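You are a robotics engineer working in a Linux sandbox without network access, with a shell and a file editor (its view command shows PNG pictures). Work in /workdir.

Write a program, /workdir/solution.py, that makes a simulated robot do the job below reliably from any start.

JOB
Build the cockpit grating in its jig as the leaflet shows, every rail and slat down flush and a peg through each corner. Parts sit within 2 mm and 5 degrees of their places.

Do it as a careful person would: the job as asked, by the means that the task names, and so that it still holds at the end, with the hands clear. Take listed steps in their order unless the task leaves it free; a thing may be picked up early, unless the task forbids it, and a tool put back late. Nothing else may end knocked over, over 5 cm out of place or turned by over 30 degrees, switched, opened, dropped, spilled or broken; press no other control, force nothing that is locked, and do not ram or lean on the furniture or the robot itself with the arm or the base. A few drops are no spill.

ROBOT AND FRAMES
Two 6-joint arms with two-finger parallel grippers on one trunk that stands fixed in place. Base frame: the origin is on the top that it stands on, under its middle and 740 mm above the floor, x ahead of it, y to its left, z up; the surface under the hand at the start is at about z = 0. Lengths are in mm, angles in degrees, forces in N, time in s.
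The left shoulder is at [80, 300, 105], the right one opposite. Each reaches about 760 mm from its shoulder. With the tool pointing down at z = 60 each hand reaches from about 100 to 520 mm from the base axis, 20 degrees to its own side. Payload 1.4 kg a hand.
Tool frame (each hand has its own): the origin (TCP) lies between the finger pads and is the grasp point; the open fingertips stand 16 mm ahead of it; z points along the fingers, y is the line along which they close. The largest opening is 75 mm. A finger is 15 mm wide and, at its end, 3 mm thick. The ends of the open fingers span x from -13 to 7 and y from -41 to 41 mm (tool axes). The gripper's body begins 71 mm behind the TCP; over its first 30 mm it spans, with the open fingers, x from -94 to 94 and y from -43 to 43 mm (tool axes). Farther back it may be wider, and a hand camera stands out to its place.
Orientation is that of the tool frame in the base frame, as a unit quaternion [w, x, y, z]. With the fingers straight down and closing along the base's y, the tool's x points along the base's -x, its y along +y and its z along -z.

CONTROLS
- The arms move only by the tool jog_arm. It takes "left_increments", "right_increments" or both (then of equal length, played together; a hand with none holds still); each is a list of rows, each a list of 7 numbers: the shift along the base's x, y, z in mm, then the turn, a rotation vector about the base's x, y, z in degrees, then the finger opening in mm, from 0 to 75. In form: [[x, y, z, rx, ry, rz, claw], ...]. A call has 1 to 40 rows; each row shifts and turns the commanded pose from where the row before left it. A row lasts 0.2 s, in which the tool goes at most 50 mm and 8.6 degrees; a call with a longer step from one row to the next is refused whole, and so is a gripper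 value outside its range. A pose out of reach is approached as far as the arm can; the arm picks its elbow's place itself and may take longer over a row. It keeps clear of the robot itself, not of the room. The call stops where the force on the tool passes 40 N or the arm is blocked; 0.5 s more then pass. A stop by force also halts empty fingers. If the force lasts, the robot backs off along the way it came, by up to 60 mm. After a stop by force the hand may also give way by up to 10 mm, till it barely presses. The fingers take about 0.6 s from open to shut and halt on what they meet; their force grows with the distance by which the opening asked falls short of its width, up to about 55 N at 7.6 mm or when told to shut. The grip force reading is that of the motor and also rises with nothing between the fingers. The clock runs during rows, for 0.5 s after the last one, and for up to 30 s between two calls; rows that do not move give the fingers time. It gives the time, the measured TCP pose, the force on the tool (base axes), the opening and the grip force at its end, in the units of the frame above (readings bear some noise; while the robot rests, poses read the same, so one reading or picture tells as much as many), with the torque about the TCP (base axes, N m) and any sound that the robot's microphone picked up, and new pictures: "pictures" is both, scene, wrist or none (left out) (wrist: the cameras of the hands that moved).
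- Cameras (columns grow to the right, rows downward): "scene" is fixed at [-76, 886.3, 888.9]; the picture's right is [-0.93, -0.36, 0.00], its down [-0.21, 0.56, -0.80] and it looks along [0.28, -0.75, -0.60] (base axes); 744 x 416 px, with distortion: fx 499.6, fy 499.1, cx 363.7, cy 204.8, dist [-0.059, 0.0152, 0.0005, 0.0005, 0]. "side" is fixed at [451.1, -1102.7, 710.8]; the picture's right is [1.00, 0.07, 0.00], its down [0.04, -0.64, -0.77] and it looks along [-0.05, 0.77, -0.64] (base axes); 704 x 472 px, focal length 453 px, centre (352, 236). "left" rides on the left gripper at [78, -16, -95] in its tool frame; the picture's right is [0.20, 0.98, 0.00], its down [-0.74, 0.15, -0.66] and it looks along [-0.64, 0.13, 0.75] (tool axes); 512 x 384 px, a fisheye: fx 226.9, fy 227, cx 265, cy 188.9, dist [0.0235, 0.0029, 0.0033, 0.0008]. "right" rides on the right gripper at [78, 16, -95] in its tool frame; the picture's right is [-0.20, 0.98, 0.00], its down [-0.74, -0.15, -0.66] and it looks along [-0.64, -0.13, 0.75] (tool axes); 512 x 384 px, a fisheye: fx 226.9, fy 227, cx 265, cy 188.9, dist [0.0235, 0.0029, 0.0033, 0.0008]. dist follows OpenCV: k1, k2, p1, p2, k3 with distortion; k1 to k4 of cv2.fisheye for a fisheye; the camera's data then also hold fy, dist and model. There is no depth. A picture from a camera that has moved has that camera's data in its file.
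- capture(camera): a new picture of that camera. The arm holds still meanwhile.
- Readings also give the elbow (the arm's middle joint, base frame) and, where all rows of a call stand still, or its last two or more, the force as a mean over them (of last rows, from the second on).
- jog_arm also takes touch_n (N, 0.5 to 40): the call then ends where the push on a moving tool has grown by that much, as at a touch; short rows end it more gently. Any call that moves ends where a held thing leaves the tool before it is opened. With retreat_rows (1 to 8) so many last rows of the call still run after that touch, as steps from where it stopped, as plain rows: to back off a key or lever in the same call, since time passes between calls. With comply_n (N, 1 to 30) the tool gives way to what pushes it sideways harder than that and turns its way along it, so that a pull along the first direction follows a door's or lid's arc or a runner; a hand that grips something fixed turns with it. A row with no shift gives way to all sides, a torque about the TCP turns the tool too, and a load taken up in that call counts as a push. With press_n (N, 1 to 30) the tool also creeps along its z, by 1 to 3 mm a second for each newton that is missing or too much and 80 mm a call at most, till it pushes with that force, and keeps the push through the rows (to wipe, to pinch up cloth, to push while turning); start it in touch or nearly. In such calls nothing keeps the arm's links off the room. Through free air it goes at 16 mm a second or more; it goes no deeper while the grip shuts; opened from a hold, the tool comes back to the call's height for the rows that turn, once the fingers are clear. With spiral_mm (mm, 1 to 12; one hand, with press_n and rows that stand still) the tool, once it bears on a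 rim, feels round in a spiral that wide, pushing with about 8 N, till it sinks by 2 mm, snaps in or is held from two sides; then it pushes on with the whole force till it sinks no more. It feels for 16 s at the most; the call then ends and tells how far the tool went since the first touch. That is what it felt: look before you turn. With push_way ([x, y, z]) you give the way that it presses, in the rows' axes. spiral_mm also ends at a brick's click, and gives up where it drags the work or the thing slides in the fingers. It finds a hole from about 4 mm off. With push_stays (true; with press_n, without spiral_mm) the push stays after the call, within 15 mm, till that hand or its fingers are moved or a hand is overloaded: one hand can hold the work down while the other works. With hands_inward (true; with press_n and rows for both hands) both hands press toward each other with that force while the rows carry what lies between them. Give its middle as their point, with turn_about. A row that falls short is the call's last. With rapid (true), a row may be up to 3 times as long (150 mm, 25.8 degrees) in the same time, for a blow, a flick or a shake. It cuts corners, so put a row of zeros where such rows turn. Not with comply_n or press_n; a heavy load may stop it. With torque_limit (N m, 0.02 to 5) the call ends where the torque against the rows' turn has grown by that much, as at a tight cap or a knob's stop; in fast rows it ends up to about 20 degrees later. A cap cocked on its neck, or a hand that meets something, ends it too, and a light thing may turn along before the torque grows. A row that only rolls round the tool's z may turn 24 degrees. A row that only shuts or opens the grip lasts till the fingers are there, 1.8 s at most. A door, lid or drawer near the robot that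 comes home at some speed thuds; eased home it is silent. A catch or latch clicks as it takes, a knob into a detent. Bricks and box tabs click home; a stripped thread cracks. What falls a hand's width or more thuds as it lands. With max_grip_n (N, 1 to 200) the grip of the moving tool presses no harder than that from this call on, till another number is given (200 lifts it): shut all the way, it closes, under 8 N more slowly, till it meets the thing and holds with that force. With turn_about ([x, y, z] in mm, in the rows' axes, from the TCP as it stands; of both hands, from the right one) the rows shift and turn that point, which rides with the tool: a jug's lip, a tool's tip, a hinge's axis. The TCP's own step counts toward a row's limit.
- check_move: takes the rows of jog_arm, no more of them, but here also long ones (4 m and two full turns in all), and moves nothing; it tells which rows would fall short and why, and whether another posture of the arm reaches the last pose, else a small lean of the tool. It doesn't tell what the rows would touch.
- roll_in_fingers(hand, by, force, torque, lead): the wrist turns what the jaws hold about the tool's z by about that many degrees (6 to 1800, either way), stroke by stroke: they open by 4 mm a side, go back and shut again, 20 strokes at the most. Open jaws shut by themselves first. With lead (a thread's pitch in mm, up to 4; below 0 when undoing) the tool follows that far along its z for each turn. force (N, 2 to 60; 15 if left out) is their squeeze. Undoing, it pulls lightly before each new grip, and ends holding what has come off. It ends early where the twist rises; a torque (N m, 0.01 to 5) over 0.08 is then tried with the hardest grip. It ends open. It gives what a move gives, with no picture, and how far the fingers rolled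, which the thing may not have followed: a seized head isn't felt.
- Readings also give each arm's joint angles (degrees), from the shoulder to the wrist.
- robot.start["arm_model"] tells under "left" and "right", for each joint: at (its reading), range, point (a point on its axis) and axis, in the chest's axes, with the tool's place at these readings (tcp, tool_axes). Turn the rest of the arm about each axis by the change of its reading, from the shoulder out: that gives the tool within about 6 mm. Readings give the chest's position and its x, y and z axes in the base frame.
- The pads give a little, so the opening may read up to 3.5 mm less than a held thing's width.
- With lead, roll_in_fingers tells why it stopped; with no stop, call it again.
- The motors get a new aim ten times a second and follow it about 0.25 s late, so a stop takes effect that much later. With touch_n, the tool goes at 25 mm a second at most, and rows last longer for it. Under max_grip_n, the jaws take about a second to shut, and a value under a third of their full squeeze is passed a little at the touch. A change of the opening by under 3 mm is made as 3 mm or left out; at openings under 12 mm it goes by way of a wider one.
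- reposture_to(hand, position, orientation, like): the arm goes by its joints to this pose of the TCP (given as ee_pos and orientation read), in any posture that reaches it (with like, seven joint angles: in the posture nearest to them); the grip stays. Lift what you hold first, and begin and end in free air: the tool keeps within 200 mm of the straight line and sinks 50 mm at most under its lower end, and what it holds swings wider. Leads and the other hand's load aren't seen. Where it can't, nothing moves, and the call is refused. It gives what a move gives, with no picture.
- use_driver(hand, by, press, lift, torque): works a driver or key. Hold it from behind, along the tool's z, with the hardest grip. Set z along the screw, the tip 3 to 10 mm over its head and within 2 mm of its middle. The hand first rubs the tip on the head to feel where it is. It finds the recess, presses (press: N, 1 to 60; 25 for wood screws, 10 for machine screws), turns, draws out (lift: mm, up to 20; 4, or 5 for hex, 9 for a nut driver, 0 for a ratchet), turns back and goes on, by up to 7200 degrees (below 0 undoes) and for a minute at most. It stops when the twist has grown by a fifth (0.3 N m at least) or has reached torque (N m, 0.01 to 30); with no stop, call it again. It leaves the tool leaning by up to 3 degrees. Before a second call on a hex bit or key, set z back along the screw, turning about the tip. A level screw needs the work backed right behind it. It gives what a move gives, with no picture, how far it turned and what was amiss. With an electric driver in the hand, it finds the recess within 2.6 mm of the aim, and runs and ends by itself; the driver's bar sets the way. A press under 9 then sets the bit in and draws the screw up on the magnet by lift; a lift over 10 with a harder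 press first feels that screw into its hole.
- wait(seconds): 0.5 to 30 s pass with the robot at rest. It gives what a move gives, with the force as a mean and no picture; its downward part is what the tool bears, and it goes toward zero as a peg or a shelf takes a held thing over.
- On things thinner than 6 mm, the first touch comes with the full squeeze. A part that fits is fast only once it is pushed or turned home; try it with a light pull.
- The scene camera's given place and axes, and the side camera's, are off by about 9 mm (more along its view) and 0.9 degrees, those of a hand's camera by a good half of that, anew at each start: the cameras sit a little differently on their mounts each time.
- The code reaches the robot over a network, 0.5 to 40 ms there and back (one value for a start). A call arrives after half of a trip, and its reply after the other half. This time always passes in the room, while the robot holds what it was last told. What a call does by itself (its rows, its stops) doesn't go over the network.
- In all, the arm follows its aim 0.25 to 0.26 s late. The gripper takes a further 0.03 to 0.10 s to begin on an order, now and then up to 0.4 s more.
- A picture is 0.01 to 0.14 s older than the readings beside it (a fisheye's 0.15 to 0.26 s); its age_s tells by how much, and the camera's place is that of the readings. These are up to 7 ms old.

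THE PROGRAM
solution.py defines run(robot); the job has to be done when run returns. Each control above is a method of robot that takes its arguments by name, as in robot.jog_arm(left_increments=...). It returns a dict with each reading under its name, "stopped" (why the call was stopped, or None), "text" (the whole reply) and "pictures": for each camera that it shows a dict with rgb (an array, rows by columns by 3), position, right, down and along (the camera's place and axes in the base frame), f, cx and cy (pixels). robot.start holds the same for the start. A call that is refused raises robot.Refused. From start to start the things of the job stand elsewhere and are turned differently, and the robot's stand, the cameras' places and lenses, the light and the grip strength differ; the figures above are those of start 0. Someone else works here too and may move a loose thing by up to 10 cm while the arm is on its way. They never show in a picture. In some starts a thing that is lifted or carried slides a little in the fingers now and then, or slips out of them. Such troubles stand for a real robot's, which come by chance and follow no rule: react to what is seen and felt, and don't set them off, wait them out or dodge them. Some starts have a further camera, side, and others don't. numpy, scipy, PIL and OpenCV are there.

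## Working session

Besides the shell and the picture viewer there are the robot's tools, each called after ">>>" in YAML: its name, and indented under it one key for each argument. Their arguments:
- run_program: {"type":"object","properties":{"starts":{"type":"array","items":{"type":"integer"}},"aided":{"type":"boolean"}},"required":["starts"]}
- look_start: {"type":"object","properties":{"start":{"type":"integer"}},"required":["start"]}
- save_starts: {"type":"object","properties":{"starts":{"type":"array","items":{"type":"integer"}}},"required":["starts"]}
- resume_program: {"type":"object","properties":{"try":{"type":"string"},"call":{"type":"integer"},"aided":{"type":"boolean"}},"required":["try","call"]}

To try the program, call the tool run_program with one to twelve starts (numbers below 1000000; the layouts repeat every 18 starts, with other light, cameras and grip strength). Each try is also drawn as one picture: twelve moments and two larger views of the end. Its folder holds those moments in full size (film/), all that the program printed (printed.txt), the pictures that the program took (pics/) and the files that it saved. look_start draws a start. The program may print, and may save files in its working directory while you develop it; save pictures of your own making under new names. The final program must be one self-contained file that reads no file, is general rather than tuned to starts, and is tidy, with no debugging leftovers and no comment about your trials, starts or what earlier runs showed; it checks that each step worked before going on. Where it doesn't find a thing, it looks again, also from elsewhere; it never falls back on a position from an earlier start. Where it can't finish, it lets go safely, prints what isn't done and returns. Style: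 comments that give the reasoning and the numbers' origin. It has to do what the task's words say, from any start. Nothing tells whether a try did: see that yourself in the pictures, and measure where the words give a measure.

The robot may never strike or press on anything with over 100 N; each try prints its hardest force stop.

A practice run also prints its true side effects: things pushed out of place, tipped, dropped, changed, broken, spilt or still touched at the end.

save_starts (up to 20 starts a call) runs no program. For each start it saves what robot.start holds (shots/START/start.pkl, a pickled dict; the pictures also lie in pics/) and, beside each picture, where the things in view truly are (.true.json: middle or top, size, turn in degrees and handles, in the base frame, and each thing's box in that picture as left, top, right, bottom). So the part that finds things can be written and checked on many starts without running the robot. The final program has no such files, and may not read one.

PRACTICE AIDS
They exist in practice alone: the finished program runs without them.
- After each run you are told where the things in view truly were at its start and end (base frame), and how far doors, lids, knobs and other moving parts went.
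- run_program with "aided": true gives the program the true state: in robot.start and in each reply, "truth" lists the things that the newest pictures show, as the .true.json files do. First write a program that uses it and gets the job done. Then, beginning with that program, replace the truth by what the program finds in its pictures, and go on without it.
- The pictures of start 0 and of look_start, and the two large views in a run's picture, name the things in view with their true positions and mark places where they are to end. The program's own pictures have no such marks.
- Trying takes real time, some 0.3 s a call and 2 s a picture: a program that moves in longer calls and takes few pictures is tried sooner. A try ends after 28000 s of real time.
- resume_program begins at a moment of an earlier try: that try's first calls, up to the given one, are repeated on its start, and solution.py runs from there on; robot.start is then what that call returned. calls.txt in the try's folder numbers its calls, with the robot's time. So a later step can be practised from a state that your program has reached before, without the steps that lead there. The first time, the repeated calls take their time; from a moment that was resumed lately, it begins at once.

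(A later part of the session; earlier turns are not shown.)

```bash
cd /workdir && cat src/10_frames.py src/20_shapes.py src/30_vision.py
```

```text
"""Build the cockpit grating in its jig.

The leaflet's order is kept: two long rails, two short rails, four corner pegs,
three long bearers, five cross slats.

Lengths are in mm, angles in radians unless multiplied by DEG. A pose is a 4x4
matrix; a twist is (rotation vector, shift) about a stated centre. Most helpers
also take whole stacks of poses, with NaN for what is out of reach.
"""
import collections
import contextlib
import functools
import itertools
import re

import cv2
import numpy as np
from numpy.lib.stride_tricks import sliding_window_view
from scipy.linalg import block_diag
from scipy.ndimage import gaussian_filter1d

DEG = np.pi / 180
HANDS = ("left", "right")


# ---------------------------------------------------------------- frames

def rot_axis(axis, angle):
    i, j = (axis + 1) % 3, (axis + 2) % 3
    R = np.zeros(np.shape(angle) + (3, 3))
    R[..., axis, axis] = 1
    R[..., i, i] = R[..., j, j] = np.cos(angle)
    R[..., j, i] = np.sin(angle)
    R[..., i, j] = -R[..., j, i]
    return R


rot_x, rot_y, rot_z = (functools.partial(rot_axis, axis) for axis in range(3))


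def rot_about(vector):
    return cv2.Rodrigues(np.array(vector, float))[0]


def rot_vector(R):
    w = np.array([R[2, 1] - R[1, 2], R[0, 2] - R[2, 0], R[1, 0] - R[0, 1]]) / 2
    s, c = np.linalg.norm(w), (np.trace(R) - 1) / 2
    if s < 1e-4:
        return w if c > 0 else cv2.Rodrigues(np.ascontiguousarray(R))[0].ravel()
    return w * np.arctan2(s, c) / s


def pose(R=np.eye(3), p=(0, 0, 0)):
    T = np.zeros(np.broadcast_shapes(R.shape[:-2], np.shape(p)[:-1]) + (4, 4))
    T[..., :3, :3], T[..., :3, 3], T[..., 3, 3] = R, p, 1
    return T


def shift(x=0.0, y=0.0, z=0.0):
    return pose(p=np.stack(np.broadcast_arrays(x, y, z), -1))


def inverse(T):
    R = np.swapaxes(T[..., :3, :3], -1, -2)
    return pose(R, -(R @ T[..., :3, 3:])[..., 0])


def apply(T, points):
    turned = points @ np.swapaxes(T[..., :3, :3], -1, -2)
    return turned + (T[..., :3, 3] if np.ndim(points) == 1 else T[..., None, :3, 3])


def unit(v):
    return v / (np.linalg.norm(v, axis=-1, keepdims=True) + 1e-12)


def heading(T):
    return np.arctan2(T[1, 0], T[0, 0])


def motion(twist, centre):
    """The rigid motion that a twist about this centre stands for."""
    R = rot_about(twist[:3])
    return pose(R, centre - R @ centre + twist[3:])


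def twist_between(T0, T1, centre):
    E = T1 @ inverse(T0)
    return np.r_[rot_vector(E[:3, :3]), apply(E, centre) - centre]


def blend(T0, T1, share):
    """A pose on the straight way from T0 to T1."""
    return motion(twist_between(T0, T1, T0[:3, 3]) * share, T0[:3, 3]) @ T0


def spread(turn, move):
    """Six standard deviations of a twist from degrees and millimetres."""
    return np.r_[np.broadcast_to(turn, 3) * DEG, np.broadcast_to(move, 3)]


# ---------------------------------------------------------------- the arms' build
# Link sizes are those of robot.start["arm_model"]. Joints here are: base turn,
# shoulder, elbow, wrist pitch, wrist lean, roll; all zero with the upper arm
# upright and the tool pointing down.

DOWN = np.diag([-1.0, 1.0, -1.0])
ARM_BASE = {"left": np.array([60.0, 300, 105]), "right": np.array([60.0, -300, 105])}
READ_SIGN = {"left": np.array([-1, 1, 1, 1, 1, 1]), "right": np.array([1, 1, 1, 1, -1, -1])}
SHOULDER, UPPER_ARM, FOREARM, WRIST = 20.0, 264.0, (245.0, 60.0), 74.05
TOOL = pose(DOWN, (-44.0, 0, -166.25))
# The elbow is straight at -76 degrees; close to that the arm's joints no longer follow from the tool's pose.
JOINT_MIN = np.array([-148, -88, -63, -178, -88, -118]) * DEG
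JOINT_MAX = np.array([148, 118, 85, -2, 88, 118]) * DEG


def links(hand, q):
    """The frames of the six links and of the tool."""
    q = np.moveaxis(q, -1, 0)
    steps = (pose(rot_z(q[0]), ARM_BASE[hand]), pose(rot_y(q[1]), (SHOULDER, 0, 0)),
             pose(rot_y(q[2]), (0, 0, UPPER_ARM)), pose(rot_y(q[3]), (FOREARM[0], 0, FOREARM[1])),
             pose(rot_x(q[4]), (0, 0, -WRIST)), pose(rot_z(q[5])), TOOL)
    return list(itertools.accumulate(steps, np.matmul))


def forward(hand, q):
    return links(hand, q)[-1]


def solve_joints(hand, T):
    """Joint angles for a tool pose, with the elbow up."""
    flange = T @ inverse(TOOL)
    wx, wy, wz = np.moveaxis(flange[..., :3, 3] - ARM_BASE[hand], -1, 0)
    turn = np.arctan2(wy, wx)
    M = rot_z(-turn) @ flange[..., :3, :3]
    pitch = np.arctan2(M[..., 0, 2], M[..., 2, 2])
    x = np.hypot(wx, wy) - SHOULDER + WRIST * np.sin(pitch)
    z = wz + WRIST * np.cos(pitch)
    fore = np.hypot(*FOREARM)
    c = (x * x + z * z - UPPER_ARM ** 2 - fore ** 2) / (2 * UPPER_ARM * fore)
    bend = np.arccos(np.where(np.abs(c) < 1, c, np.nan))
    shoulder = np.arctan2(x, z) - np.arctan2(fore * np.sin(bend), UPPER_ARM + fore * c)
    elbow = bend - np.arctan2(*FOREARM)
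    return np.stack([turn, shoulder, elbow, pitch - shoulder - elbow,
                     -np.arcsin(np.clip(M[..., 1, 2], -1, 1)), np.arctan2(M[..., 1, 0], M[..., 1, 1])], -1)


def joint_room(q):
    """How far the joint nearest to a limit is from it."""
    return np.nan_to_num(np.minimum(q - JOINT_MIN, JOINT_MAX - q).min(-1), nan=-1.0)


def read_pose(reply, hand):
    w, *v = unit(np.array(reply[hand + "_orientation"], float))
    return pose(rot_about(unit(np.array(v)) * 2 * np.arctan2(np.linalg.norm(v), w)),
                reply[hand + "_ee_pos"])


def read_joints(reply, hand):
    """Joint readings are rounded to 0.1 degree, so they are refined by the finer position reading."""
    q = (np.delete(reply[hand + "_joint angles"], 2) - [0, 0, 90, 90, 90, 0]) * READ_SIGN[hand] * DEG
    T = forward(hand, q)
    J = np.array([twist_between(T, forward(hand, q + 1e-4 * e), T[:3, 3]) for e in np.eye(6)]).T / 1e-4
    weight = 1 / spread(0.06, 0.1) ** 2
    miss = twist_between(T, read_pose(reply, hand), T[:3, 3])
    return q + np.linalg.solve((J.T * weight) @ J + np.eye(6) / (0.04 * DEG) ** 2, J.T @ (weight * miss))


def nominal_mount(hand):
    """The hand camera in the tool frame, as the task gives it."""
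    s = 1 if hand == "right" else -1
    u, _, v = np.linalg.svd([[-0.203 * s, -0.738, -0.643], [0.979, -0.153 * s, -0.133 * s], [0, -0.657, 0.754]])
    return pose(u @ v, (78, 16 * s, -94.4))


class Calibration:
    """Where an arm's tool and camera truly are, given its joint readings.

    The unknowns are joint offsets, the base's tilt and shift, the camera's mount,
    the joints' sag under gravity and their backlash. They differ at each start
    and are learnt from the pictures. USUAL is what this kind of arm measures on
    average (sag in degrees a N m), and SPREAD how far one may be from that.
    """
    OFFSET, TILT, SHIFT, MOUNT, SAG, BACKLASH = (slice(0, 6), slice(6, 8), slice(8, 11), slice(11, 17),
                                                 slice(17, 21), slice(21, 27))
    SPREAD = np.r_[np.array([1.5, 1.5, 1.5, 3, 2, 2]) * DEG, [0.7 * DEG] * 2, [12] * 3, spread(0.6, 6),
                   np.array([0.05, 0.1, 0.4, 0.4]) * DEG, [0.06 * DEG] * 6]
    USUAL = np.r_[np.zeros(17), 0.04, -0.05, 0.75, 0.75, -0.16, [-0.06] * 5] * DEG
    # Rough masses (kg) and centres of the links after the base, and each one's joint axis.
    MASSES = ((1.5, (0, 0, 130), 1), (1.0, (122, 0, 54), 1), (0.5, (0, 0, -57), 1), (1.1, (0, 0, -55), 0))
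    MEAN_TORQUE = np.array([8.0, 5.0, 0, 0])

    def __init__(self, hand):
        self.hand = hand
        self.values = self.USUAL.copy()
        self.nominal = nominal_mount(hand)

    def gravity_torque(self, q):
        frames = links(self.hand, q)[1:5]
        torque, mass, moment = [], 0, 0
        for T, (m, centre, axis) in zip(frames[::-1], self.MASSES[::-1]):
            mass, moment = mass + m, moment + m * apply(T, centre)
            lever = moment - mass * T[..., :3, 3]
            torque.insert(0, 9.81e-3 * (lever[..., 0] * T[..., 1, axis] - lever[..., 1] * T[..., 0, axis]))
        return np.stack(torque, -1) - self.MEAN_TORQUE

    def base(self, v):
        return motion(np.r_[v[self.TILT], 0, v[self.SHIFT]], ARM_BASE[self.hand])

    def joint_error(self, q, way, v):
        error = np.zeros(np.shape(q)) + v[self.OFFSET] + v[self.BACKLASH] * way
        error[..., 1:5] += v[self.SAG] * self.gravity_torque(q)
        return error

    def tool(self, q, way=0.0, values=None):
        """`way` is the sense, -1 to 1, in which each joint moved last."""
        v = self.values if values is None else values
        return self.base(v) @ forward(self.hand, q + self.joint_error(q, way, v))

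    def mount(self, values=None):
        v = self.values if values is None else values
        return motion(v[self.MOUNT], self.nominal[:3, 3]) @ self.nominal

    def camera(self, q, way, values=None):
        return self.tool(q, way, values) @ self.mount(values)

    def camera_slopes(self, q, way):
        """How the camera's twist changes with each unknown."""
        T = self.camera(q, way)
        steps = self.SPREAD * 1e-3
        return np.array([twist_between(T, self.camera(q, way, self.values + step), T[:3, 3])
                         for step in np.diag(steps)]).T / steps

    def spare(self, q):
        """As `joint_room`; the limits hold both for the readings and for the true angles."""
        return np.minimum(joint_room(q), joint_room(q + self.values[self.OFFSET]))

    def joints(self, T, way=0.0):
        """The readings at which the tool truly is at T."""
        q = solve_joints(self.hand, inverse(self.base(self.values)) @ T)
        return q - self.joint_error(q, way, self.values)
# ---------------------------------------------------------------- the things' shapes
# The parts' outer sizes are the kit's; notches, holes and the jig were measured in
# close pictures. A bar lies along its x with its underside at z = 0.

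LONG_RAIL, SHORT_RAIL, PEG, BEARER, SLAT = "long rail", "short rail", "corner peg", "long bearer", "cross slat"
JIG, RACK, LEAFLET = "jig", "peg rack", "leaflet"
BARS = (LONG_RAIL, SHORT_RAIL, BEARER, SLAT)
PITCH = 42.0
BOARD_TOP, STOP_TOP, BAR_HEIGHT = 12.2, 18.6, 20.0
PEG_RADIUS, PEG_LENGTH = 5.85, 34.0
BEVEL = 0.7
RACK_HOLES, RACK_FLOOR = (-67.5, -22.5, 22.5, 67.5), 6.0
LEAFLET_LEAN = pose(rot_y(30 * DEG), (0, 0, 4))
KIT = {LONG_RAIL: 2, SHORT_RAIL: 2, PEG: 4, BEARER: 3, SLAT: 5, RACK: 1, LEAFLET: 1}

BENCH, TEAK, BOARD, RED, PALE, STEEL, PAPER = range(7)
# Each material's colour on a face that looks up, and the shade of that face, of the
# four upright ones and of a bore's wall.
TOP_COLOURS = np.array([[105, 120, 145], [152, 104, 74], [182, 156, 124], [156, 100, 92], [200, 178, 145],
                        [95, 90, 85], [175, 172, 168]], float)
SHADES = np.array([1, 0.47, 0.47, 0.47, 0.47, 0.33])
PALETTE = (TOP_COLOURS[:, None] * SHADES[:, None]).reshape(-1, 3)
GLOSS = np.tile([1, 2.3, 2.3, 2.3, 2.3, 1], len(TOP_COLOURS))[:, None]


class Blocks:
    """A shape made of boxes (x0, x1, y0, y1, z0, z1, material), with bores and screw heads."""

    def __init__(self, boxes, bores=(), screws=()):
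        boxes = np.array(boxes, float)
        self.los = np.minimum(boxes[:, 0:6:2], boxes[:, 1:6:2])
        self.his = np.maximum(boxes[:, 0:6:2], boxes[:, 1:6:2])
        self.lo, self.hi = self.los.min(0), self.his.max(0)
        self.materials = boxes[:, 6].astype(int)
        self.bores, self.screws = bores, screws
        rows = list(self.straight_edges())
        for x, y, radius, _, top in (*bores, *screws):
            for a in np.linspace(0, 2 * np.pi, 14 if radius > 5 else 6, endpoint=False):
                out = np.array([np.cos(a), np.sin(a), 0])
                rows.append(np.r_[[x, y, top] + radius * out, -out[1], out[0], 0, 0, 0, 1, 0, 0, 0, 1])
        rows = np.array(rows)
        self.points, self.tangents, self.faces = rows[:, :3], rows[:, 3:6], rows[:, 6:12].reshape(-1, 2, 3)
        self.convex = rows[:, 12] > 0

    def straight_edges(self):
        """Points on the union's edges: where one or three of four neighbouring cells are solid."""
        grid = [np.unique(np.r_[self.los[:, a], self.his[:, a]].round(4)) for a in range(3)]
        cells = np.stack(np.meshgrid(*[(g[1:] + g[:-1]) / 2 for g in grid], indexing="ij"), -1)[..., None, :]
        solid = np.pad(((cells > self.los) & (cells < self.his)).all(-1).any(-1), 1)
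        e = np.eye(3)
        for a, b, c in ((0, 1, 2), (1, 2, 0), (2, 0, 1)):
            for j, k in itertools.product(range(len(grid[b])), range(len(grid[c]))):
                around = solid.transpose(a, b, c)[1:-1, j:j + 2, k:k + 2].reshape(-1, 4)
                count = around.sum(1)
                code = np.where(count == 1, around.argmax(1), np.where(count == 3, 4 + around.argmin(1), -1))
                cuts = np.r_[0, np.flatnonzero(np.diff(code)) + 1, len(code)]
                for first, last in zip(cuts, cuts[1:]):
                    if code[first] < 0:
                        continue
                    convex, corner = code[first] < 4, code[first] % 4
                    normals = np.r_[e[b] * (1 - corner // 2 * 2), e[c] * (1 - corner % 2 * 2)] * (1 if convex else -1)
                    start, length = grid[a][first], grid[a][last] - grid[a][first]
                    n, clear = max(1, round(length / (6 if length > 100 else 3.5))), min(1.2, length / 4)
                    for u in start + clear + (np.arange(n) + 0.5) * (length - 2 * clear) / n:
                        yield np.r_[e[a] * u + e[b] * grid[b][j] + e[c] * grid[c][k], e[a], normals, convex]

    def edges(self, eye):
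        """Edge points that face the eye, their tangents, and how far the bevel sets their outline back."""
        sight = unit(eye - self.points)
        facing = np.einsum("nfi,ni->nf", self.faces, sight)
        seen = np.where(self.convex, (facing > 0).any(1), (facing > 0).all(1))
        across = unit(np.cross(sight, self.tangents))
        reach = np.einsum("nfi,ni->nf", self.faces, across)
        outline = self.convex & (reach.prod(1) > 0)
        setback = -BEVEL * (outline * np.sign(reach[:, 0]) * np.abs(reach).min(1))[:, None] * across
        return self.points[seen], self.tangents[seen], setback[seen]

    def cast(self, eye, rays):
        """The rays that hit: their index, distance, the face's normal and its material."""
        slope = 1 / np.where(np.abs(rays) < 1e-9, 1e-9, rays)
        a, b = (self.lo - eye) * slope, (self.hi - eye) * slope
        hit = np.flatnonzero(np.maximum(np.minimum(a, b).max(1), 0) < np.maximum(a, b).min(1))
        a, b = (self.los - eye) * slope[hit, None], (self.his - eye) * slope[hit, None]
        near = np.minimum(a, b)
        depth = near.max(2)
        depth[(depth > np.maximum(a, b).min(2)) | (depth < 0)] = np.inf
        row = np.flatnonzero(np.isfinite(depth).any(1))
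        box = depth[row].argmin(1)
        hit, depth, axis = hit[row], depth[row, box], near[row, box].argmax(1)
        rays, material = rays[hit], self.materials[box]
        normal = -np.eye(3)[axis] * np.sign(rays)
        at, keep = eye + rays * depth[:, None], np.ones(len(hit), bool)
< truncated lines 334-589 >
...2) ** 2)
    BLUR = 2.0                                                         # the cameras' blur, in half pixels
    CLOSE = 1.5                                                        # the reach of the last, finest pass

    def __init__(self, picture, calibration, q, way, opening):
        self.rgb, self.lens = picture["rgb"], Lens(picture)
        self.calibration, self.q, self.way, self.opening = calibration, q, way, opening
        self.palette, self.edges = PALETTE, None
        self.reset()

    def reset(self):
        """Take the camera's pose, and what its own hand hides, from the calibration as it stands."""
        self.T = self.calibration.camera(self.q, self.way)
        self.hidden = gripper_mask(self.lens, self.calibration.mount(), self.opening, self.rgb.shape[:2])
        v, u = np.indices(self.hidden.shape)
        # The fisheye's picture ends in a circle of about 262 pixels.
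        usable = ~self.hidden & (np.hypot(u - self.lens.centre[0], v - self.lens.centre[1]) < 258)
        usable = np.pad(usable[2:-2, 2:-2], 2).astype(np.uint8)
        self.free = cv2.distanceTransform(usable, cv2.DIST_L2, 3)

    def stuff(self):
        """For each pixel how much it looks like bench, any wood, teak, pale wood and paper (0 to 255).

        The fingers are neutral grey, which takes out the colour cast. Against them the two colour
        ratios sum to -0.35 on the bench, 0.5 on pale wood and 1.0 on teak, and pale wood has the
        second above the first by 0.16.
        """
        tone = tones(cv2.GaussianBlur(self.rgb.astype(np.float32), (0, 0), 0.6))
        light, a, b = np.moveaxis(tone, -1, 0)
        grey = np.median(tone[self.hidden & (light > 2.8) & (light < 4.5)], axis=0)
        warmth, yellow = a + b - grey[1] - grey[2], cv2.blur(b - a - grey[2] + grey[1], (3, 3))
        bench, wood, teak = ramp(warmth, -0.08, -0.22), ramp(warmth, 0.03, 0.42), ramp(warmth, 0.6, 0.85)
        pale = wood * ramp(yellow, 0.05, 0.12) * (1 - teak)
        paper = (1 - bench) * ramp(warmth, 0.35, 0.2) * ramp(light - grey[0], 0.65, 0.95)
        paper = cv2.morphologyEx(paper, cv2.MORPH_CLOSE, np.ones((25, 25), np.uint8))
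        return dict(enumerate((np.stack([bench, wood, teak, pale, paper]) * 255).astype(np.uint8)))

    @property
    def eye(self):
        return self.T[:3, 3]

    def project(self, points):
        return self.lens.project((points - self.eye) @ self.T[:3, :3])

    def rays(self, pixels):
        return self.lens.rays(pixels) @ self.T[:3, :3].T

    def margin(self, pixels):
        """How many pixels these places lie from anything that can't be used."""
        u, v = np.moveaxis(pixels.round().astype(int), -1, 0)
        return self.free[v.clip(0, self.free.shape[0] - 1), u.clip(0, self.free.shape[1] - 1)]

    def sight_of(self, thing):
        """How well the view can show a thing: the share of it in the picture, over its distance squared."""
        points = apply(thing.T, thing.shape.skin())
        return np.mean((self.margin(self.project(points)) > 3) * 300 ** 2 / ((points - self.eye) ** 2).sum(1))

    def agreement(self, thing):
        return self.edges.agreement(thing) if self.edges else (0.0, 0)

    def lacks(self, thing):
        """Whether a part should be plain to see here, but neither its edges nor its colour are."""
        share, count = self.agreement(thing)
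        if share > 0.3 or count < (12 if thing.kind == PEG else 30) or self.sight_of(thing) < 0.6:
            return False
        points = np.random.default_rng(0).uniform(thing.shape.lo, thing.shape.hi, (600, 3))
        pixels = self.project(apply(thing.T, points[thing.shape.distance(points) < -2]))
        pixels = pixels[self.margin(pixels) > 2]
        return look_up(self.stuff[IS_WOOD if thing.kind == PEG else IS_TEAK], pixels).sum() < 0.85 * 255 * len(pixels)

    def visible_edges(self, targets, things):
        found = [[], [], [], []]
        for k, thing in enumerate(targets):
            points, tangents, setback = thing.shape.edges(apply(inverse(thing.T), self.eye))
            R = thing.T[:3, :3]
            for column, part in zip(found, (apply(thing.T, points), tangents @ R.T, setback @ R.T, [k] * len(points))):
                column.append(part)
        points, tangents, setback, owner = map(np.concatenate, found)
        pixels, distance = self.project(points), np.linalg.norm(points - self.eye, axis=1)
        seen = self.margin(pixels) > 3
        seen[seen] = cast(things, self.eye, unit(points[seen] - self.eye))[0] > distance[seen] - 1 - 9 * (points[seen, 2] < 0)
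        slopes = np.stack([self.project(points + 0.01 * e) - pixels for e in np.eye(3)], -1) / 0.01
        along = np.einsum("nij,nj->ni", slopes, tangents)
        # Edges seen end-on say nothing; of the rest one per 2.5 pixels and direction is enough.
        seen &= np.linalg.norm(along, axis=1) * distance > 0.3 * self.lens.focal[0]
        direction = np.round(np.arctan2(along[:, 1], along[:, 0]) / (np.pi / 3)) % 3
        cell = np.where(seen, np.c_[pixels // 2.5, direction].astype(int) @ [3000, 3, 1], -1)
        keep = np.unique(cell, return_index=True)[1]
        keep = keep[seen[keep]]
        e = Edges()
        e.things, e.points, e.owner, e.uv, e.along = list(targets), points[keep], owner[keep], pixels[keep], unit(along[keep])
        e.normal = e.along[:, ::-1] * [-1, 1]
        e.slope = np.einsum("ni,nij->nj", e.normal, slopes[keep])
        e.setback = (e.slope * setback[keep]).sum(1)
        return e

    def measure(self, e, things, reach):
        """Draw the profile expected across each edge and look for it within `reach` pixels."""
        def line(steps):
            return e.uv[:, None] + e.normal[:, None] * steps[:, None]

        e.reach = reach
        e.colours = cast(things, self.eye, self.rays(line(self.ACROSS).reshape(-1, 2)))[1].reshape(len(e.uv), -1)
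        pixels = line(np.arange(-3.75 - reach, 4 + reach, 0.5))
        image = self.rgb.astype(np.float32)
        profile = sum(sample(image, pixels + a * e.along[:, None]) for a in (-1.2, 0, 1.2)) / 3
        e.profile = gaussian_filter1d(profile, 1.0, axis=1, mode="nearest")
        seen = np.diff(tones(e.profile), axis=1)
        steps = np.arange(-reach, reach + 0.1, 0.5)
        usable = self.margin(line(steps)) > 2.5
        e.telling, *dull = self.compare(e, self.palette[e.colours], seen, usable)
        # A side that is seen at a slant or faces a lamp shines. That is less usual, so it counts for less.
        _, *bright = self.compare(e, (self.palette * GLOSS)[e.colours], seen, usable)
        bright[0] *= 0.8 * e.telling[:, None]
        e.score, offset, e.errors = np.where(bright[0] > dull[0], bright, dull)
        e.shifts = steps[1:-1] + offset - e.setback[:, None]

    def compare(self, e, paint, seen, usable):
        """Which edges are distinct; and at each shift a match's score, its finer offset and its error."""
        if e.reach <= self.CLOSE:
            # Soft shadows bias a match, so once the edge is found each side takes the colour it shows.
            half, skip = len(self.ACROSS) // 2, int(2 * e.reach)
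            for side in (1, -1):
                colours = e.colours[:, ::side][:, :half]
                run = np.cumprod(colours == colours[:, :1], axis=1) > 0
                shown = e.profile[:, ::side][:, skip + 1:skip + 3].mean(1, keepdims=True)
                np.copyto(paint[:, ::side][:, :half], shown, where=(run & run[:, 5:6])[..., None])
        drawn = np.diff(tones(gaussian_filter1d(paint, self.BLUR, axis=1, mode="nearest")), axis=1)
        if e.reach > self.CLOSE:
            # Where the colour changes, that is a surer sign than the brightness.
            trust = np.ones((len(drawn), 1, 3))
            trust[:, 0, 0] = 1 - 0.7 * ramp((drawn[..., 1:] ** 2).sum(2) @ self.WINDOW, 0.002, 0.02)
            drawn, seen = drawn * trust, seen * trust

        size = len(self.WINDOW)
        product = np.einsum("nscu,nuc->ns", sliding_window_view(seen, size, axis=1), drawn * self.WINDOW[:, None])
        seen_power = sliding_window_view((seen * seen).sum(2), size, axis=1) @ self.WINDOW
        drawn_power = ((drawn * drawn).sum(2) @ self.WINDOW + 1e-9)[:, None]
        # 4e-4 is the power that grain alone gives a profile.
        likeness = usable * product / np.sqrt(drawn_power * (seen_power + 4e-4))
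        telling = drawn_power[:, 0] > 1e-3
        a, b, c = likeness[:, :-2], likeness[:, 1:-1], likeness[:, 2:]
        peak = (b >= a) & (b > c) & (b > 0.5) & telling[:, None]
        gain = np.maximum(product / drawn_power, 1e-3)[:, 1:-1]
        score = peak * np.clip((b - 0.45) / 0.45, 0, 1) * np.minimum(1, np.minimum(1.7 * gain, 2.5 / gain))
        errors = np.sqrt(0.3 ** 2 + 5e-4 / np.minimum(drawn_power, seen_power[:, 1:-1] + 1e-6))
        return telling, score, peak * 0.25 * (a - c) / np.minimum(a - 2 * b + c, -1e-6), errors

    def learn_colours(self, e, shifts):
        """Fit the palette to the matched profiles, since the faces' shades depend on the light."""
        good = np.flatnonzero(e.weight > 0.3)
        if len(good) < 20:
            return
        first = np.round((shifts + e.setback + e.reach)[good] * 2).astype(int).clip(0, int(4 * e.reach))
        seen = e.profile[good[:, None], first[:, None] + np.arange(len(self.ACROSS))][:, 2:-2].reshape(-1, 3)
        mix = gaussian_filter1d(np.eye(len(PALETTE), dtype=np.float32)[e.colours[good]], self.BLUR, axis=1, mode="nearest")
        mix = mix[:, 2:-2].reshape(-1, len(PALETTE))
        usual = PALETTE * seen.mean(0) / (mix @ PALETTE).mean(0)
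        self.palette = np.maximum(np.linalg.solve(mix.T @ mix + 8 * np.eye(len(usual)), mix.T @ seen + 8 * usual), 5)

    def best_fit(self, targets, covariance, things, riders=(), tries=1):
        """Fit from the believed poses and from others that are likely too, and keep the best."""
        items = [self, *targets]
        before, fits = [item.T for item in items], []
        draws = np.random.default_rng(0).normal(size=(tries, len(covariance))) @ np.linalg.cholesky(covariance).T
        draws[:2] = 0
        for k, start in enumerate(draws):
            edges = self.fit(targets, covariance, things, riders, start, 1.2 if k else 2.5)
            if edges:
                fits.append((edges.support, edges, [item.T for item in items]))
            for item, T in zip(items, before):
                item.T = T
        _, edges, after = max(fits, key=lambda fit: fit[0], default=(0, None, before))
        for item, T in zip(items, after):
            item.T = T
        return edges

    def fit(self, targets, covariance, things, riders, start, deviations):
        """Move the camera and the targets till their edges match the picture.

        `covariance` is that of the twists of camera and targets, in this order; the edges are
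        sought within so many of its deviations at first. Riders move along with the camera.
        Returns the edges, with the twists and their new covariance, or None if nothing is in view.
        """
        def advance(twists):
            middles = [self.eye] + [thing.centre for thing in targets]
            moves = [motion(twist, middle) for twist, middle in zip(twists.reshape(-1, 6), middles)]
            for item, move in zip([self, *targets], moves):
                item.T = (moves[0] @ move if item in riders else move) @ item.T

        prior = np.linalg.inv(covariance)
        total, reach = start.copy(), None
        advance(start)
        while reach != self.CLOSE:
            e = self.visible_edges(targets, things)
            if len(e.points) < 4:
                return None
            J = np.zeros((len(e.points), len(prior)))
            J[:, :6] = -np.c_[np.cross(e.points - self.eye, e.slope), e.slope]
            for k, thing in enumerate(targets):
                own = e.owner == k
                J[own, 6 * k + 6:6 * k + 12] = np.c_[np.cross(e.points[own] - thing.centre, e.slope[own]), e.slope[own]]
                if thing in riders:
                    J[own, :6] = 0
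            if reach is None:
                variance = ((J @ covariance) * J).sum(1)
                counts = np.bincount(e.owner, minlength=len(targets))
                far = np.clip(deviations * np.sqrt(np.bincount(e.owner, variance, len(targets)) / (counts + 1)), 4, 28)
                reach = np.ceil(far.max())
            else:
                reach = max(np.floor(0.6 * reach), 2.5) if reach > 2.5 else self.CLOSE
            self.measure(e, things, reach)
            step, limit = np.zeros(len(prior)), np.minimum(reach, far[e.owner])
            for tolerance in np.geomspace(np.maximum(0.6 * limit, 1), np.maximum(0.15 * limit, 0.8), 7):
                shifts, e.weight, errors = e.choose(J @ step, tolerance)
                # Neighbouring points err alike, so six of them count as one.
                weights = e.weight / (errors ** 2 + (0.25 * tolerance) ** 2) / 6
                information = (J.T * weights) @ J + prior
                step = np.linalg.solve(information, J.T @ (weights * shifts) - prior @ total)
            total += step
            advance(step)
            if reach > self.CLOSE:
                edges = e
                if reach <= 5:
                    self.learn_colours(e, shifts)
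        edges.twists, edges.covariance = total, np.linalg.inv(information)
        edges.support = (edges.weight[edges.telling] - 0.3).sum() - total @ prior @ total / 2
        return edges


def find_fingertips(pictures, lens, mount, opening):
    """The pixels of both fingertips, or None.

    The fingers are dark and stay put in the picture, so the brightest of several
    pictures shows them as two clean wedges.
    """
    bright = np.max([cv2.GaussianBlur(rgb.max(2).astype(np.float32), (0, 0), 0.6) for rgb in pictures], axis=0)
    ahead, aside = np.meshgrid(np.arange(-34, 34, 0.25), np.arange(-30, 30, 0.25), indexing="ij")
    tips = []
    for side in (-1, 1):
        points = (np.array([FINGER_APEX, FINGER_APEX + [0, 1.8, -16]]) + [0, opening / 2, 0]) * [1, side, 1]
        tip, root = lens.project(apply(inverse(mount), points))
        axis = unit(tip - root)
        pixels = tip + ahead[..., None] * axis + aside[..., None] * axis[::-1] * [-1, 1]
        patch = sample(bright, pixels)
        dark, light = np.percentile(patch[:20], 12), np.percentile(patch[-100:], 30)
        labels = cv2.connectedComponents((patch < (dark + light) / 2).astype(np.uint8))[1]
        if light < 1.4 * dark or not labels[:8].any():
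            return None
        wedge = labels == np.bincount(labels[:8][labels[:8] > 0]).argmax()
        end = np.flatnonzero(wedge.any(1))[-1]
        # A fingertip is under 12 pixels wide.
        if not 10 < end < len(wedge) - 8 or wedge[end - 8].sum() > 48:
            return None
        tips.append(pixels[end - 8:end - 3][wedge[end - 8:end - 3]].mean(0) + 1.5 * axis)
    return np.array(tips)
```

```bash
cd /workdir && sed -n 90,245p src/20_shapes.py; sed -n 1,105p src/30_vision.py
```

```text
        rays, material = rays[hit], self.materials[box]
        normal = -np.eye(3)[axis] * np.sign(rays)
        at, keep = eye + rays * depth[:, None], np.ones(len(hit), bool)
        for x, y, radius, bottom, top in self.bores:
            inside = (axis == 2) & (np.hypot(at[:, 0] - x, at[:, 1] - y) < radius)
            normal[inside] = 0
            out = at[inside] + rays[inside] * (top - bottom) / np.abs(rays[inside, 2:])
            keep[inside] = np.hypot(out[:, 0] - x, out[:, 1] - y) > radius
        for x, y, radius, _, _ in self.screws:
            material[(axis == 2) & (np.hypot(at[:, 0] - x, at[:, 1] - y) < radius)] = STEEL
        return hit[keep], depth[keep], normal[keep], material[keep]

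    def distance(self, points):
        """Signed distance of points from the shape."""
        out = np.maximum(self.los - points[:, None], points[:, None] - self.his)
        return (np.linalg.norm(np.maximum(out, 0), axis=2) + np.minimum(out.max(2), 0)).min(1)

    def skin(self):
        """Points that stand for the shape in tests for room."""
        return self.points[self.convex][::3]


class Dowel:
    """A peg, along z from its foot."""
    lo = np.array([-PEG_RADIUS, -PEG_RADIUS, 0])
    hi = np.array([PEG_RADIUS, PEG_RADIUS, PEG_LENGTH])

    @staticmethod
    def ring(angles):
        return np.stack([np.cos(angles), np.sin(angles), 0 * angles], 1)

    def edges(self, eye):
        toward = np.arctan2(eye[1], eye[0])
        half = np.arccos(min(1, PEG_RADIUS / (np.hypot(eye[0], eye[1]) + 1e-6)))
        angles = np.arange(16) * np.pi / 8
        out, along = self.ring(toward + angles), self.ring(toward + angles + np.pi / 2)
        points, tangents, setback = [], [], []
        for z, sense in ((0, -1), (PEG_LENGTH, 1)):
            rim = out * PEG_RADIUS + [0, 0, z]
            across = unit(np.cross(eye - rim, along))
            a, b = (across * out).sum(1), across[:, 2] * sense
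            seen = (np.cos(angles) > np.cos(half)) | ((eye[2] - z) * sense > 0)
            points.append(rim[seen])
            tangents.append(along[seen])
            setback.append((-BEVEL * ((a * b > 0) * np.sign(a) * np.minimum(abs(a), abs(b)))[:, None] * across)[seen])
        heights = np.outer(np.arange(2, PEG_LENGTH - 1, 2.0), [0, 0, 1])
        for side in self.ring(toward + np.array([-half, half])):
            points.append(side * PEG_RADIUS + heights)
            tangents.append(0 * heights + [0, 0, 1])
            setback.append(0 * heights)
        return np.concatenate(points), np.concatenate(tangents), np.concatenate(setback)

    def cast(self, eye, rays):
        a, b = rays[:, 0] ** 2 + rays[:, 1] ** 2 + 1e-12, rays[:, :2] @ eye[:2]
        root = b * b - a * (eye[:2] @ eye[:2] - PEG_RADIUS ** 2)
        hit = np.flatnonzero(root > 0)
        rays, a, b, root = rays[hit], a[hit], b[hit], np.sqrt(root[hit])
        rise = np.where(np.abs(rays[:, 2]) < 1e-9, 1e-9, rays[:, 2])
        caps = np.sort([-eye[2] / rise, (PEG_LENGTH - eye[2]) / rise], axis=0)
        wall = (-b - root) / a
        depth = np.maximum(caps[0], wall)
        keep = (depth < np.minimum(caps[1], (root - b) / a)) & (depth > 0)
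        normal = np.where((caps[0] > wall)[:, None], np.outer(-np.sign(rise), [0, 0, 1]),
                          (eye + rays * depth[:, None]) * [1, 1, 0] / PEG_RADIUS)
        return hit[keep], depth[keep], normal[keep], np.full(keep.sum(), PALE)

    def distance(self, points):
        out = np.stack([np.hypot(points[:, 0], points[:, 1]) - PEG_RADIUS,
                        np.abs(points[:, 2] - PEG_LENGTH / 2) - PEG_LENGTH / 2], 1)
        return np.linalg.norm(np.maximum(out, 0), axis=1) + np.minimum(out.max(1), 0)

    def skin(self):
        ring = self.ring(np.arange(8) * np.pi / 4) * PEG_RADIUS
        return np.concatenate([ring + [0, 0, z] for z in np.linspace(0, PEG_LENGTH, 5)])


def teeth(half_length, notches):
    """The spans of wood that notches 20.5 mm wide leave standing along a bar."""
    ends = [-half_length, *(PITCH * (k - (notches - 1) / 2) + s * 10.25 for k in range(notches) for s in (-1, 1)),
            half_length]
    return list(zip(ends[::2], ends[1::2]))


def make_shapes():
    corners = list(itertools.product((-1, 1), repeat=2))
    jig = [(-162.2, 162.2, -120.2, 120.2, 0, BOARD_TOP, BOARD)]
    for a, b in corners:
        for x0, x1, y0, y1 in ((148.4, 160, 58, 118.4), (99.9, 148.4, 106.6, 118.4), (99.9, 113.9, 59.55, 73.5)):
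            jig.append((a * x0, a * x1, b * y0, b * y1, BOARD_TOP, STOP_TOP, RED))
    # Both kinds of rail have their pockets on their +y side.
    return {
        JIG: Blocks(jig, screws=[(a * 42, b * 63, 3.55, BOARD_TOP, BOARD_TOP) for a, b in corners]),
        LONG_RAIL: Blocks([(-148, 148, -16, 16, 0, 10, TEAK), (-115.75, 115.75, -16, 3.8, 10, 20, TEAK)]
                          + [(a, b, 3.8, 16, 10, 20, TEAK) for a, b in teeth(115.75, 5)],
                          bores=[(x, 0, 6.0, 0, 10) for x in (-132, 132)]),
        SHORT_RAIL: Blocks([(-73.8, 73.8, -16, 16, 0, 10, TEAK), (-106, 106, -16, 3.8, 10, 20, TEAK)]
                           + [(a, b, 3.8, 16, 10, 20, TEAK) for a, b in teeth(106, 3)],
                           bores=[(x, 0, 6.0, 10, 20) for x in (-90, 90)]),
        BEARER: Blocks([(-115.75, 115.75, -10, 10, 0, 10, TEAK)]
                       + [(a, b, -10, 10, 10, 20, TEAK) for a, b in teeth(128, 5)]),
        SLAT: Blocks([(-86, 86, -10, 10, 10, 20, TEAK)] + [(a, b, -10, 10, 0, 10, TEAK) for a, b in teeth(73.8, 3)]),
        PEG: Dowel(),
        RACK: Blocks([(-100, 100, -15, 15, 0, 20, PALE)], bores=[(x, 0, 6.5, 0, 20) for x in RACK_HOLES]),
        LEAFLET: Blocks([(0, 2, -210, 210, 0, 297, PAPER)]),
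    }


SHAPES = make_shapes()

# A finger's cross-sections in the tool frame, from tip to root: z, x from, x to, thickness.
FINGER = np.array([[19.5, 2, 6, 2.4], [12, -7, 7, 4], [0, -19, 7, 7], [-20, -39, 7, 14], [-40, -65, 7, 25],
                   [-56, -100, 7, 31]])
# The point of a fingertip that a picture shows as its apex; y counts outward from the pad.
FINGER_APEX = np.array([4.0, 1.2, 19.0])
# Where the shut fingers touch a flat top.
TIP = np.array([4.0, 0, 18.3])


class Thing:
    """Something on the bench, with the pose it is believed to have."""

    def __init__(self, kind, T):
        self.kind, self.shape, self.T = kind, SHAPES[kind], T
        self.box = box_corners(self.shape.lo, self.shape.hi)
        self.middle = self.box.mean(0)
        self.radius = np.linalg.norm(self.shape.hi - self.middle)
        self.seat = None

    @property
    def centre(self):
        return apply(self.T, self.middle)

    @property
    def corners(self):
        return apply(self.T, self.box)

    def distance(self, points):
        return self.shape.distance(apply(inverse(self.T), points))


def box_corners(lo, hi):
    return np.array(list(itertools.product(*zip(lo, hi))))


def resting_poses(kind):
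    """The ways in which a thing can lie on level ground with its middle over the origin, upright first."""
    shape = SHAPES[kind]
    if kind == PEG:
        turns = [np.eye(3), rot_y(np.pi / 2)]
    elif kind in BARS:
        ends = (0, np.pi) if kind in (LONG_RAIL, SHORT_RAIL) else (0,)
        turns = [rot_z(end) @ rot_x(k * np.pi / 2) for k in range(4) for end in ends]
    else:
        turns = [np.eye(3)]
    boxes = [box_corners(shape.lo, shape.hi) @ R.T for R in turns]
    return [pose(R, -np.r_[box.mean(0)[:2], box[:, 2].min()]) for R, box in zip(turns, boxes)]
# ---------------------------------------------------------------- fitting shapes to pictures

IS_BENCH, IS_WOOD, IS_TEAK, IS_PALE, IS_PAPER, IS_NEW = range(6)


class Lens:
    """A hand camera's fisheye."""

    def __init__(self, picture):
        self.focal = np.array([picture["f"], picture.get("fy", picture["f"])])
        self.centre = np.array([picture["cx"], picture["cy"]])
        self.series = np.r_[picture["dist"][3::-1], 1]

    def project(self, points):
        r = np.hypot(points[..., 0], points[..., 1]) + 1e-9
        t = np.arctan2(r, points[..., 2])
        return points[..., :2] * (t * np.polyval(self.series, t * t) / r)[..., None] * self.focal + self.centre

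    def rays(self, pixels):
        a = (pixels - self.centre) / self.focal
        t = r = np.hypot(a[..., 0], a[..., 1]) + 1e-9
        for _ in range(5):
            t = r / np.polyval(self.series, t * t)
        return np.concatenate([a * (np.sin(t) / r)[..., None], np.cos(t)[..., None]], -1)


def sample(image, pixels):
    pixels = pixels.astype(np.float32)
    return cv2.remap(image, pixels[..., 0], pixels[..., 1], cv2.INTER_LINEAR, borderMode=cv2.BORDER_REPLICATE)


def look_up(image, pixels):
    """As `sample`, for a list of any length."""
    padded = np.pad(pixels, ((0, 1000 - len(pixels) % 1000), (0, 0)))
    return sample(image, padded.reshape(-1, 1000, 2)).ravel()[:len(pixels)]


def tones(rgb):
    """Log brightness and two log colour ratios: steps in them don't depend on light or colour cast."""
    r, g, b = np.moveaxis(np.log(rgb + 8.0), -1, 0)
    return np.stack([(r + g + b) / 3, 1.5 * (r - g), 1.5 * (g - b)], -1)


def ramp(values, zero, one):
    return np.clip((values - zero) / (one - zero), 0, 1)


def cast(things, eye, rays):
    """For each ray the distance to what it meets, that face's place in the palette and the thing's index."""
    depth = np.where(rays[:, 2] < -1e-6, -eye[2] / np.minimum(rays[:, 2], -1e-6), 1e5)
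    colour, owner = np.zeros(len(rays), int), np.full(len(rays), -1)
    for k, thing in enumerate(things):
        R, offset = thing.T[:3, :3], thing.centre - eye
        gap = offset @ offset - thing.radius ** 2
        near = np.flatnonzero(rays @ offset > np.sqrt(gap)) if gap > 0 else np.arange(len(rays))
        if len(near):
            hit, t, normal, material = thing.shape.cast((eye - thing.T[:3, 3]) @ R, rays[near] @ R)
            hit = near[hit]
            # A thing believed to lie a little under the bench's top still covers it.
            front = t < depth[hit] + 8 * (owner[hit] < 0)
            hit, normal = hit[front], normal[front] @ R.T
            side = np.round(np.arctan2(normal[:, 1], normal[:, 0]) / (np.pi / 2)).astype(int) % 4
            face = np.where(normal[:, 2] > 0.4, 0, np.where(normal.any(1), 1 + side, 5))
            depth[hit], colour[hit], owner[hit] = t[front], material[front] * len(SHADES) + face, k
    return depth, colour, owner


def gripper_mask(lens, mount, opening, size):
    """The pixels that a hand's own fingers and body cover."""
    mask = np.zeros(size, np.uint8)

    def cover(corners):
        corners = np.array(corners, float)
        fine = corners[:, None, None] + (corners[None, :, None] - corners[:, None, None]) * np.linspace(0, 1, 5)[:, None]
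        pixels = lens.project(apply(inverse(mount), fine.reshape(-1, 3)))
        cv2.fillConvexPoly(mask, cv2.convexHull(pixels.round().astype(np.int32)), 1)

    for side, k in itertools.product((-1, 1), range(len(FINGER) - 1)):
        cover([(x, side * (opening / 2 + y), z) for z, x0, x1, t in FINGER[k:k + 2] for x in (x0, x1) for y in (0, t)])
    cover(list(itertools.product((2, -100), (-54, 54), (-58, -85))))
    cover(list(itertools.product((-10, -80), (-32, 32), (-85, -260))))
    return cv2.dilate(mask, np.ones((3, 3), np.uint8)) > 0


class Edges:
    """Points on the things' edges and, along each one's normal, the places where a picture matches it."""

    def choose(self, expected, tolerance):
        """Each point's best match near the expected shift: its shift, weight (0 to 1) and error."""
        weight = self.score * np.exp(-0.5 * ((self.shifts - expected[:, None]) / tolerance[:, None]) ** 2)
        best = np.arange(len(weight)), weight.argmax(1)
        return self.shifts[best], weight[best], self.errors[best]

    def agreement(self, thing):
        """The share of a thing's edges that the picture confirms, and how many there were to see."""
        own = (self.owner == self.things.index(thing)) & self.telling if thing in self.things else np.zeros(0, bool)
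        return (float(self.weight[own].mean()), int(own.sum())) if own.any() else (0.0, 0)


class View:
    """A hand camera's picture, the arm's readings with it, and the pose the camera is believed to have."""
    ACROSS = np.arange(-3.75, 4, 0.5)                                  # a profile's pixels across an edge
    WINDOW = np.exp(-0.5 * (np.arange(-3.5, 3.6, 0.5) / 2.2) ** 2)
    BLUR = 2.0                                                         # the cameras' blur, in half pixels
    CLOSE = 1.5                                                        # the reach of the last, finest pass
```

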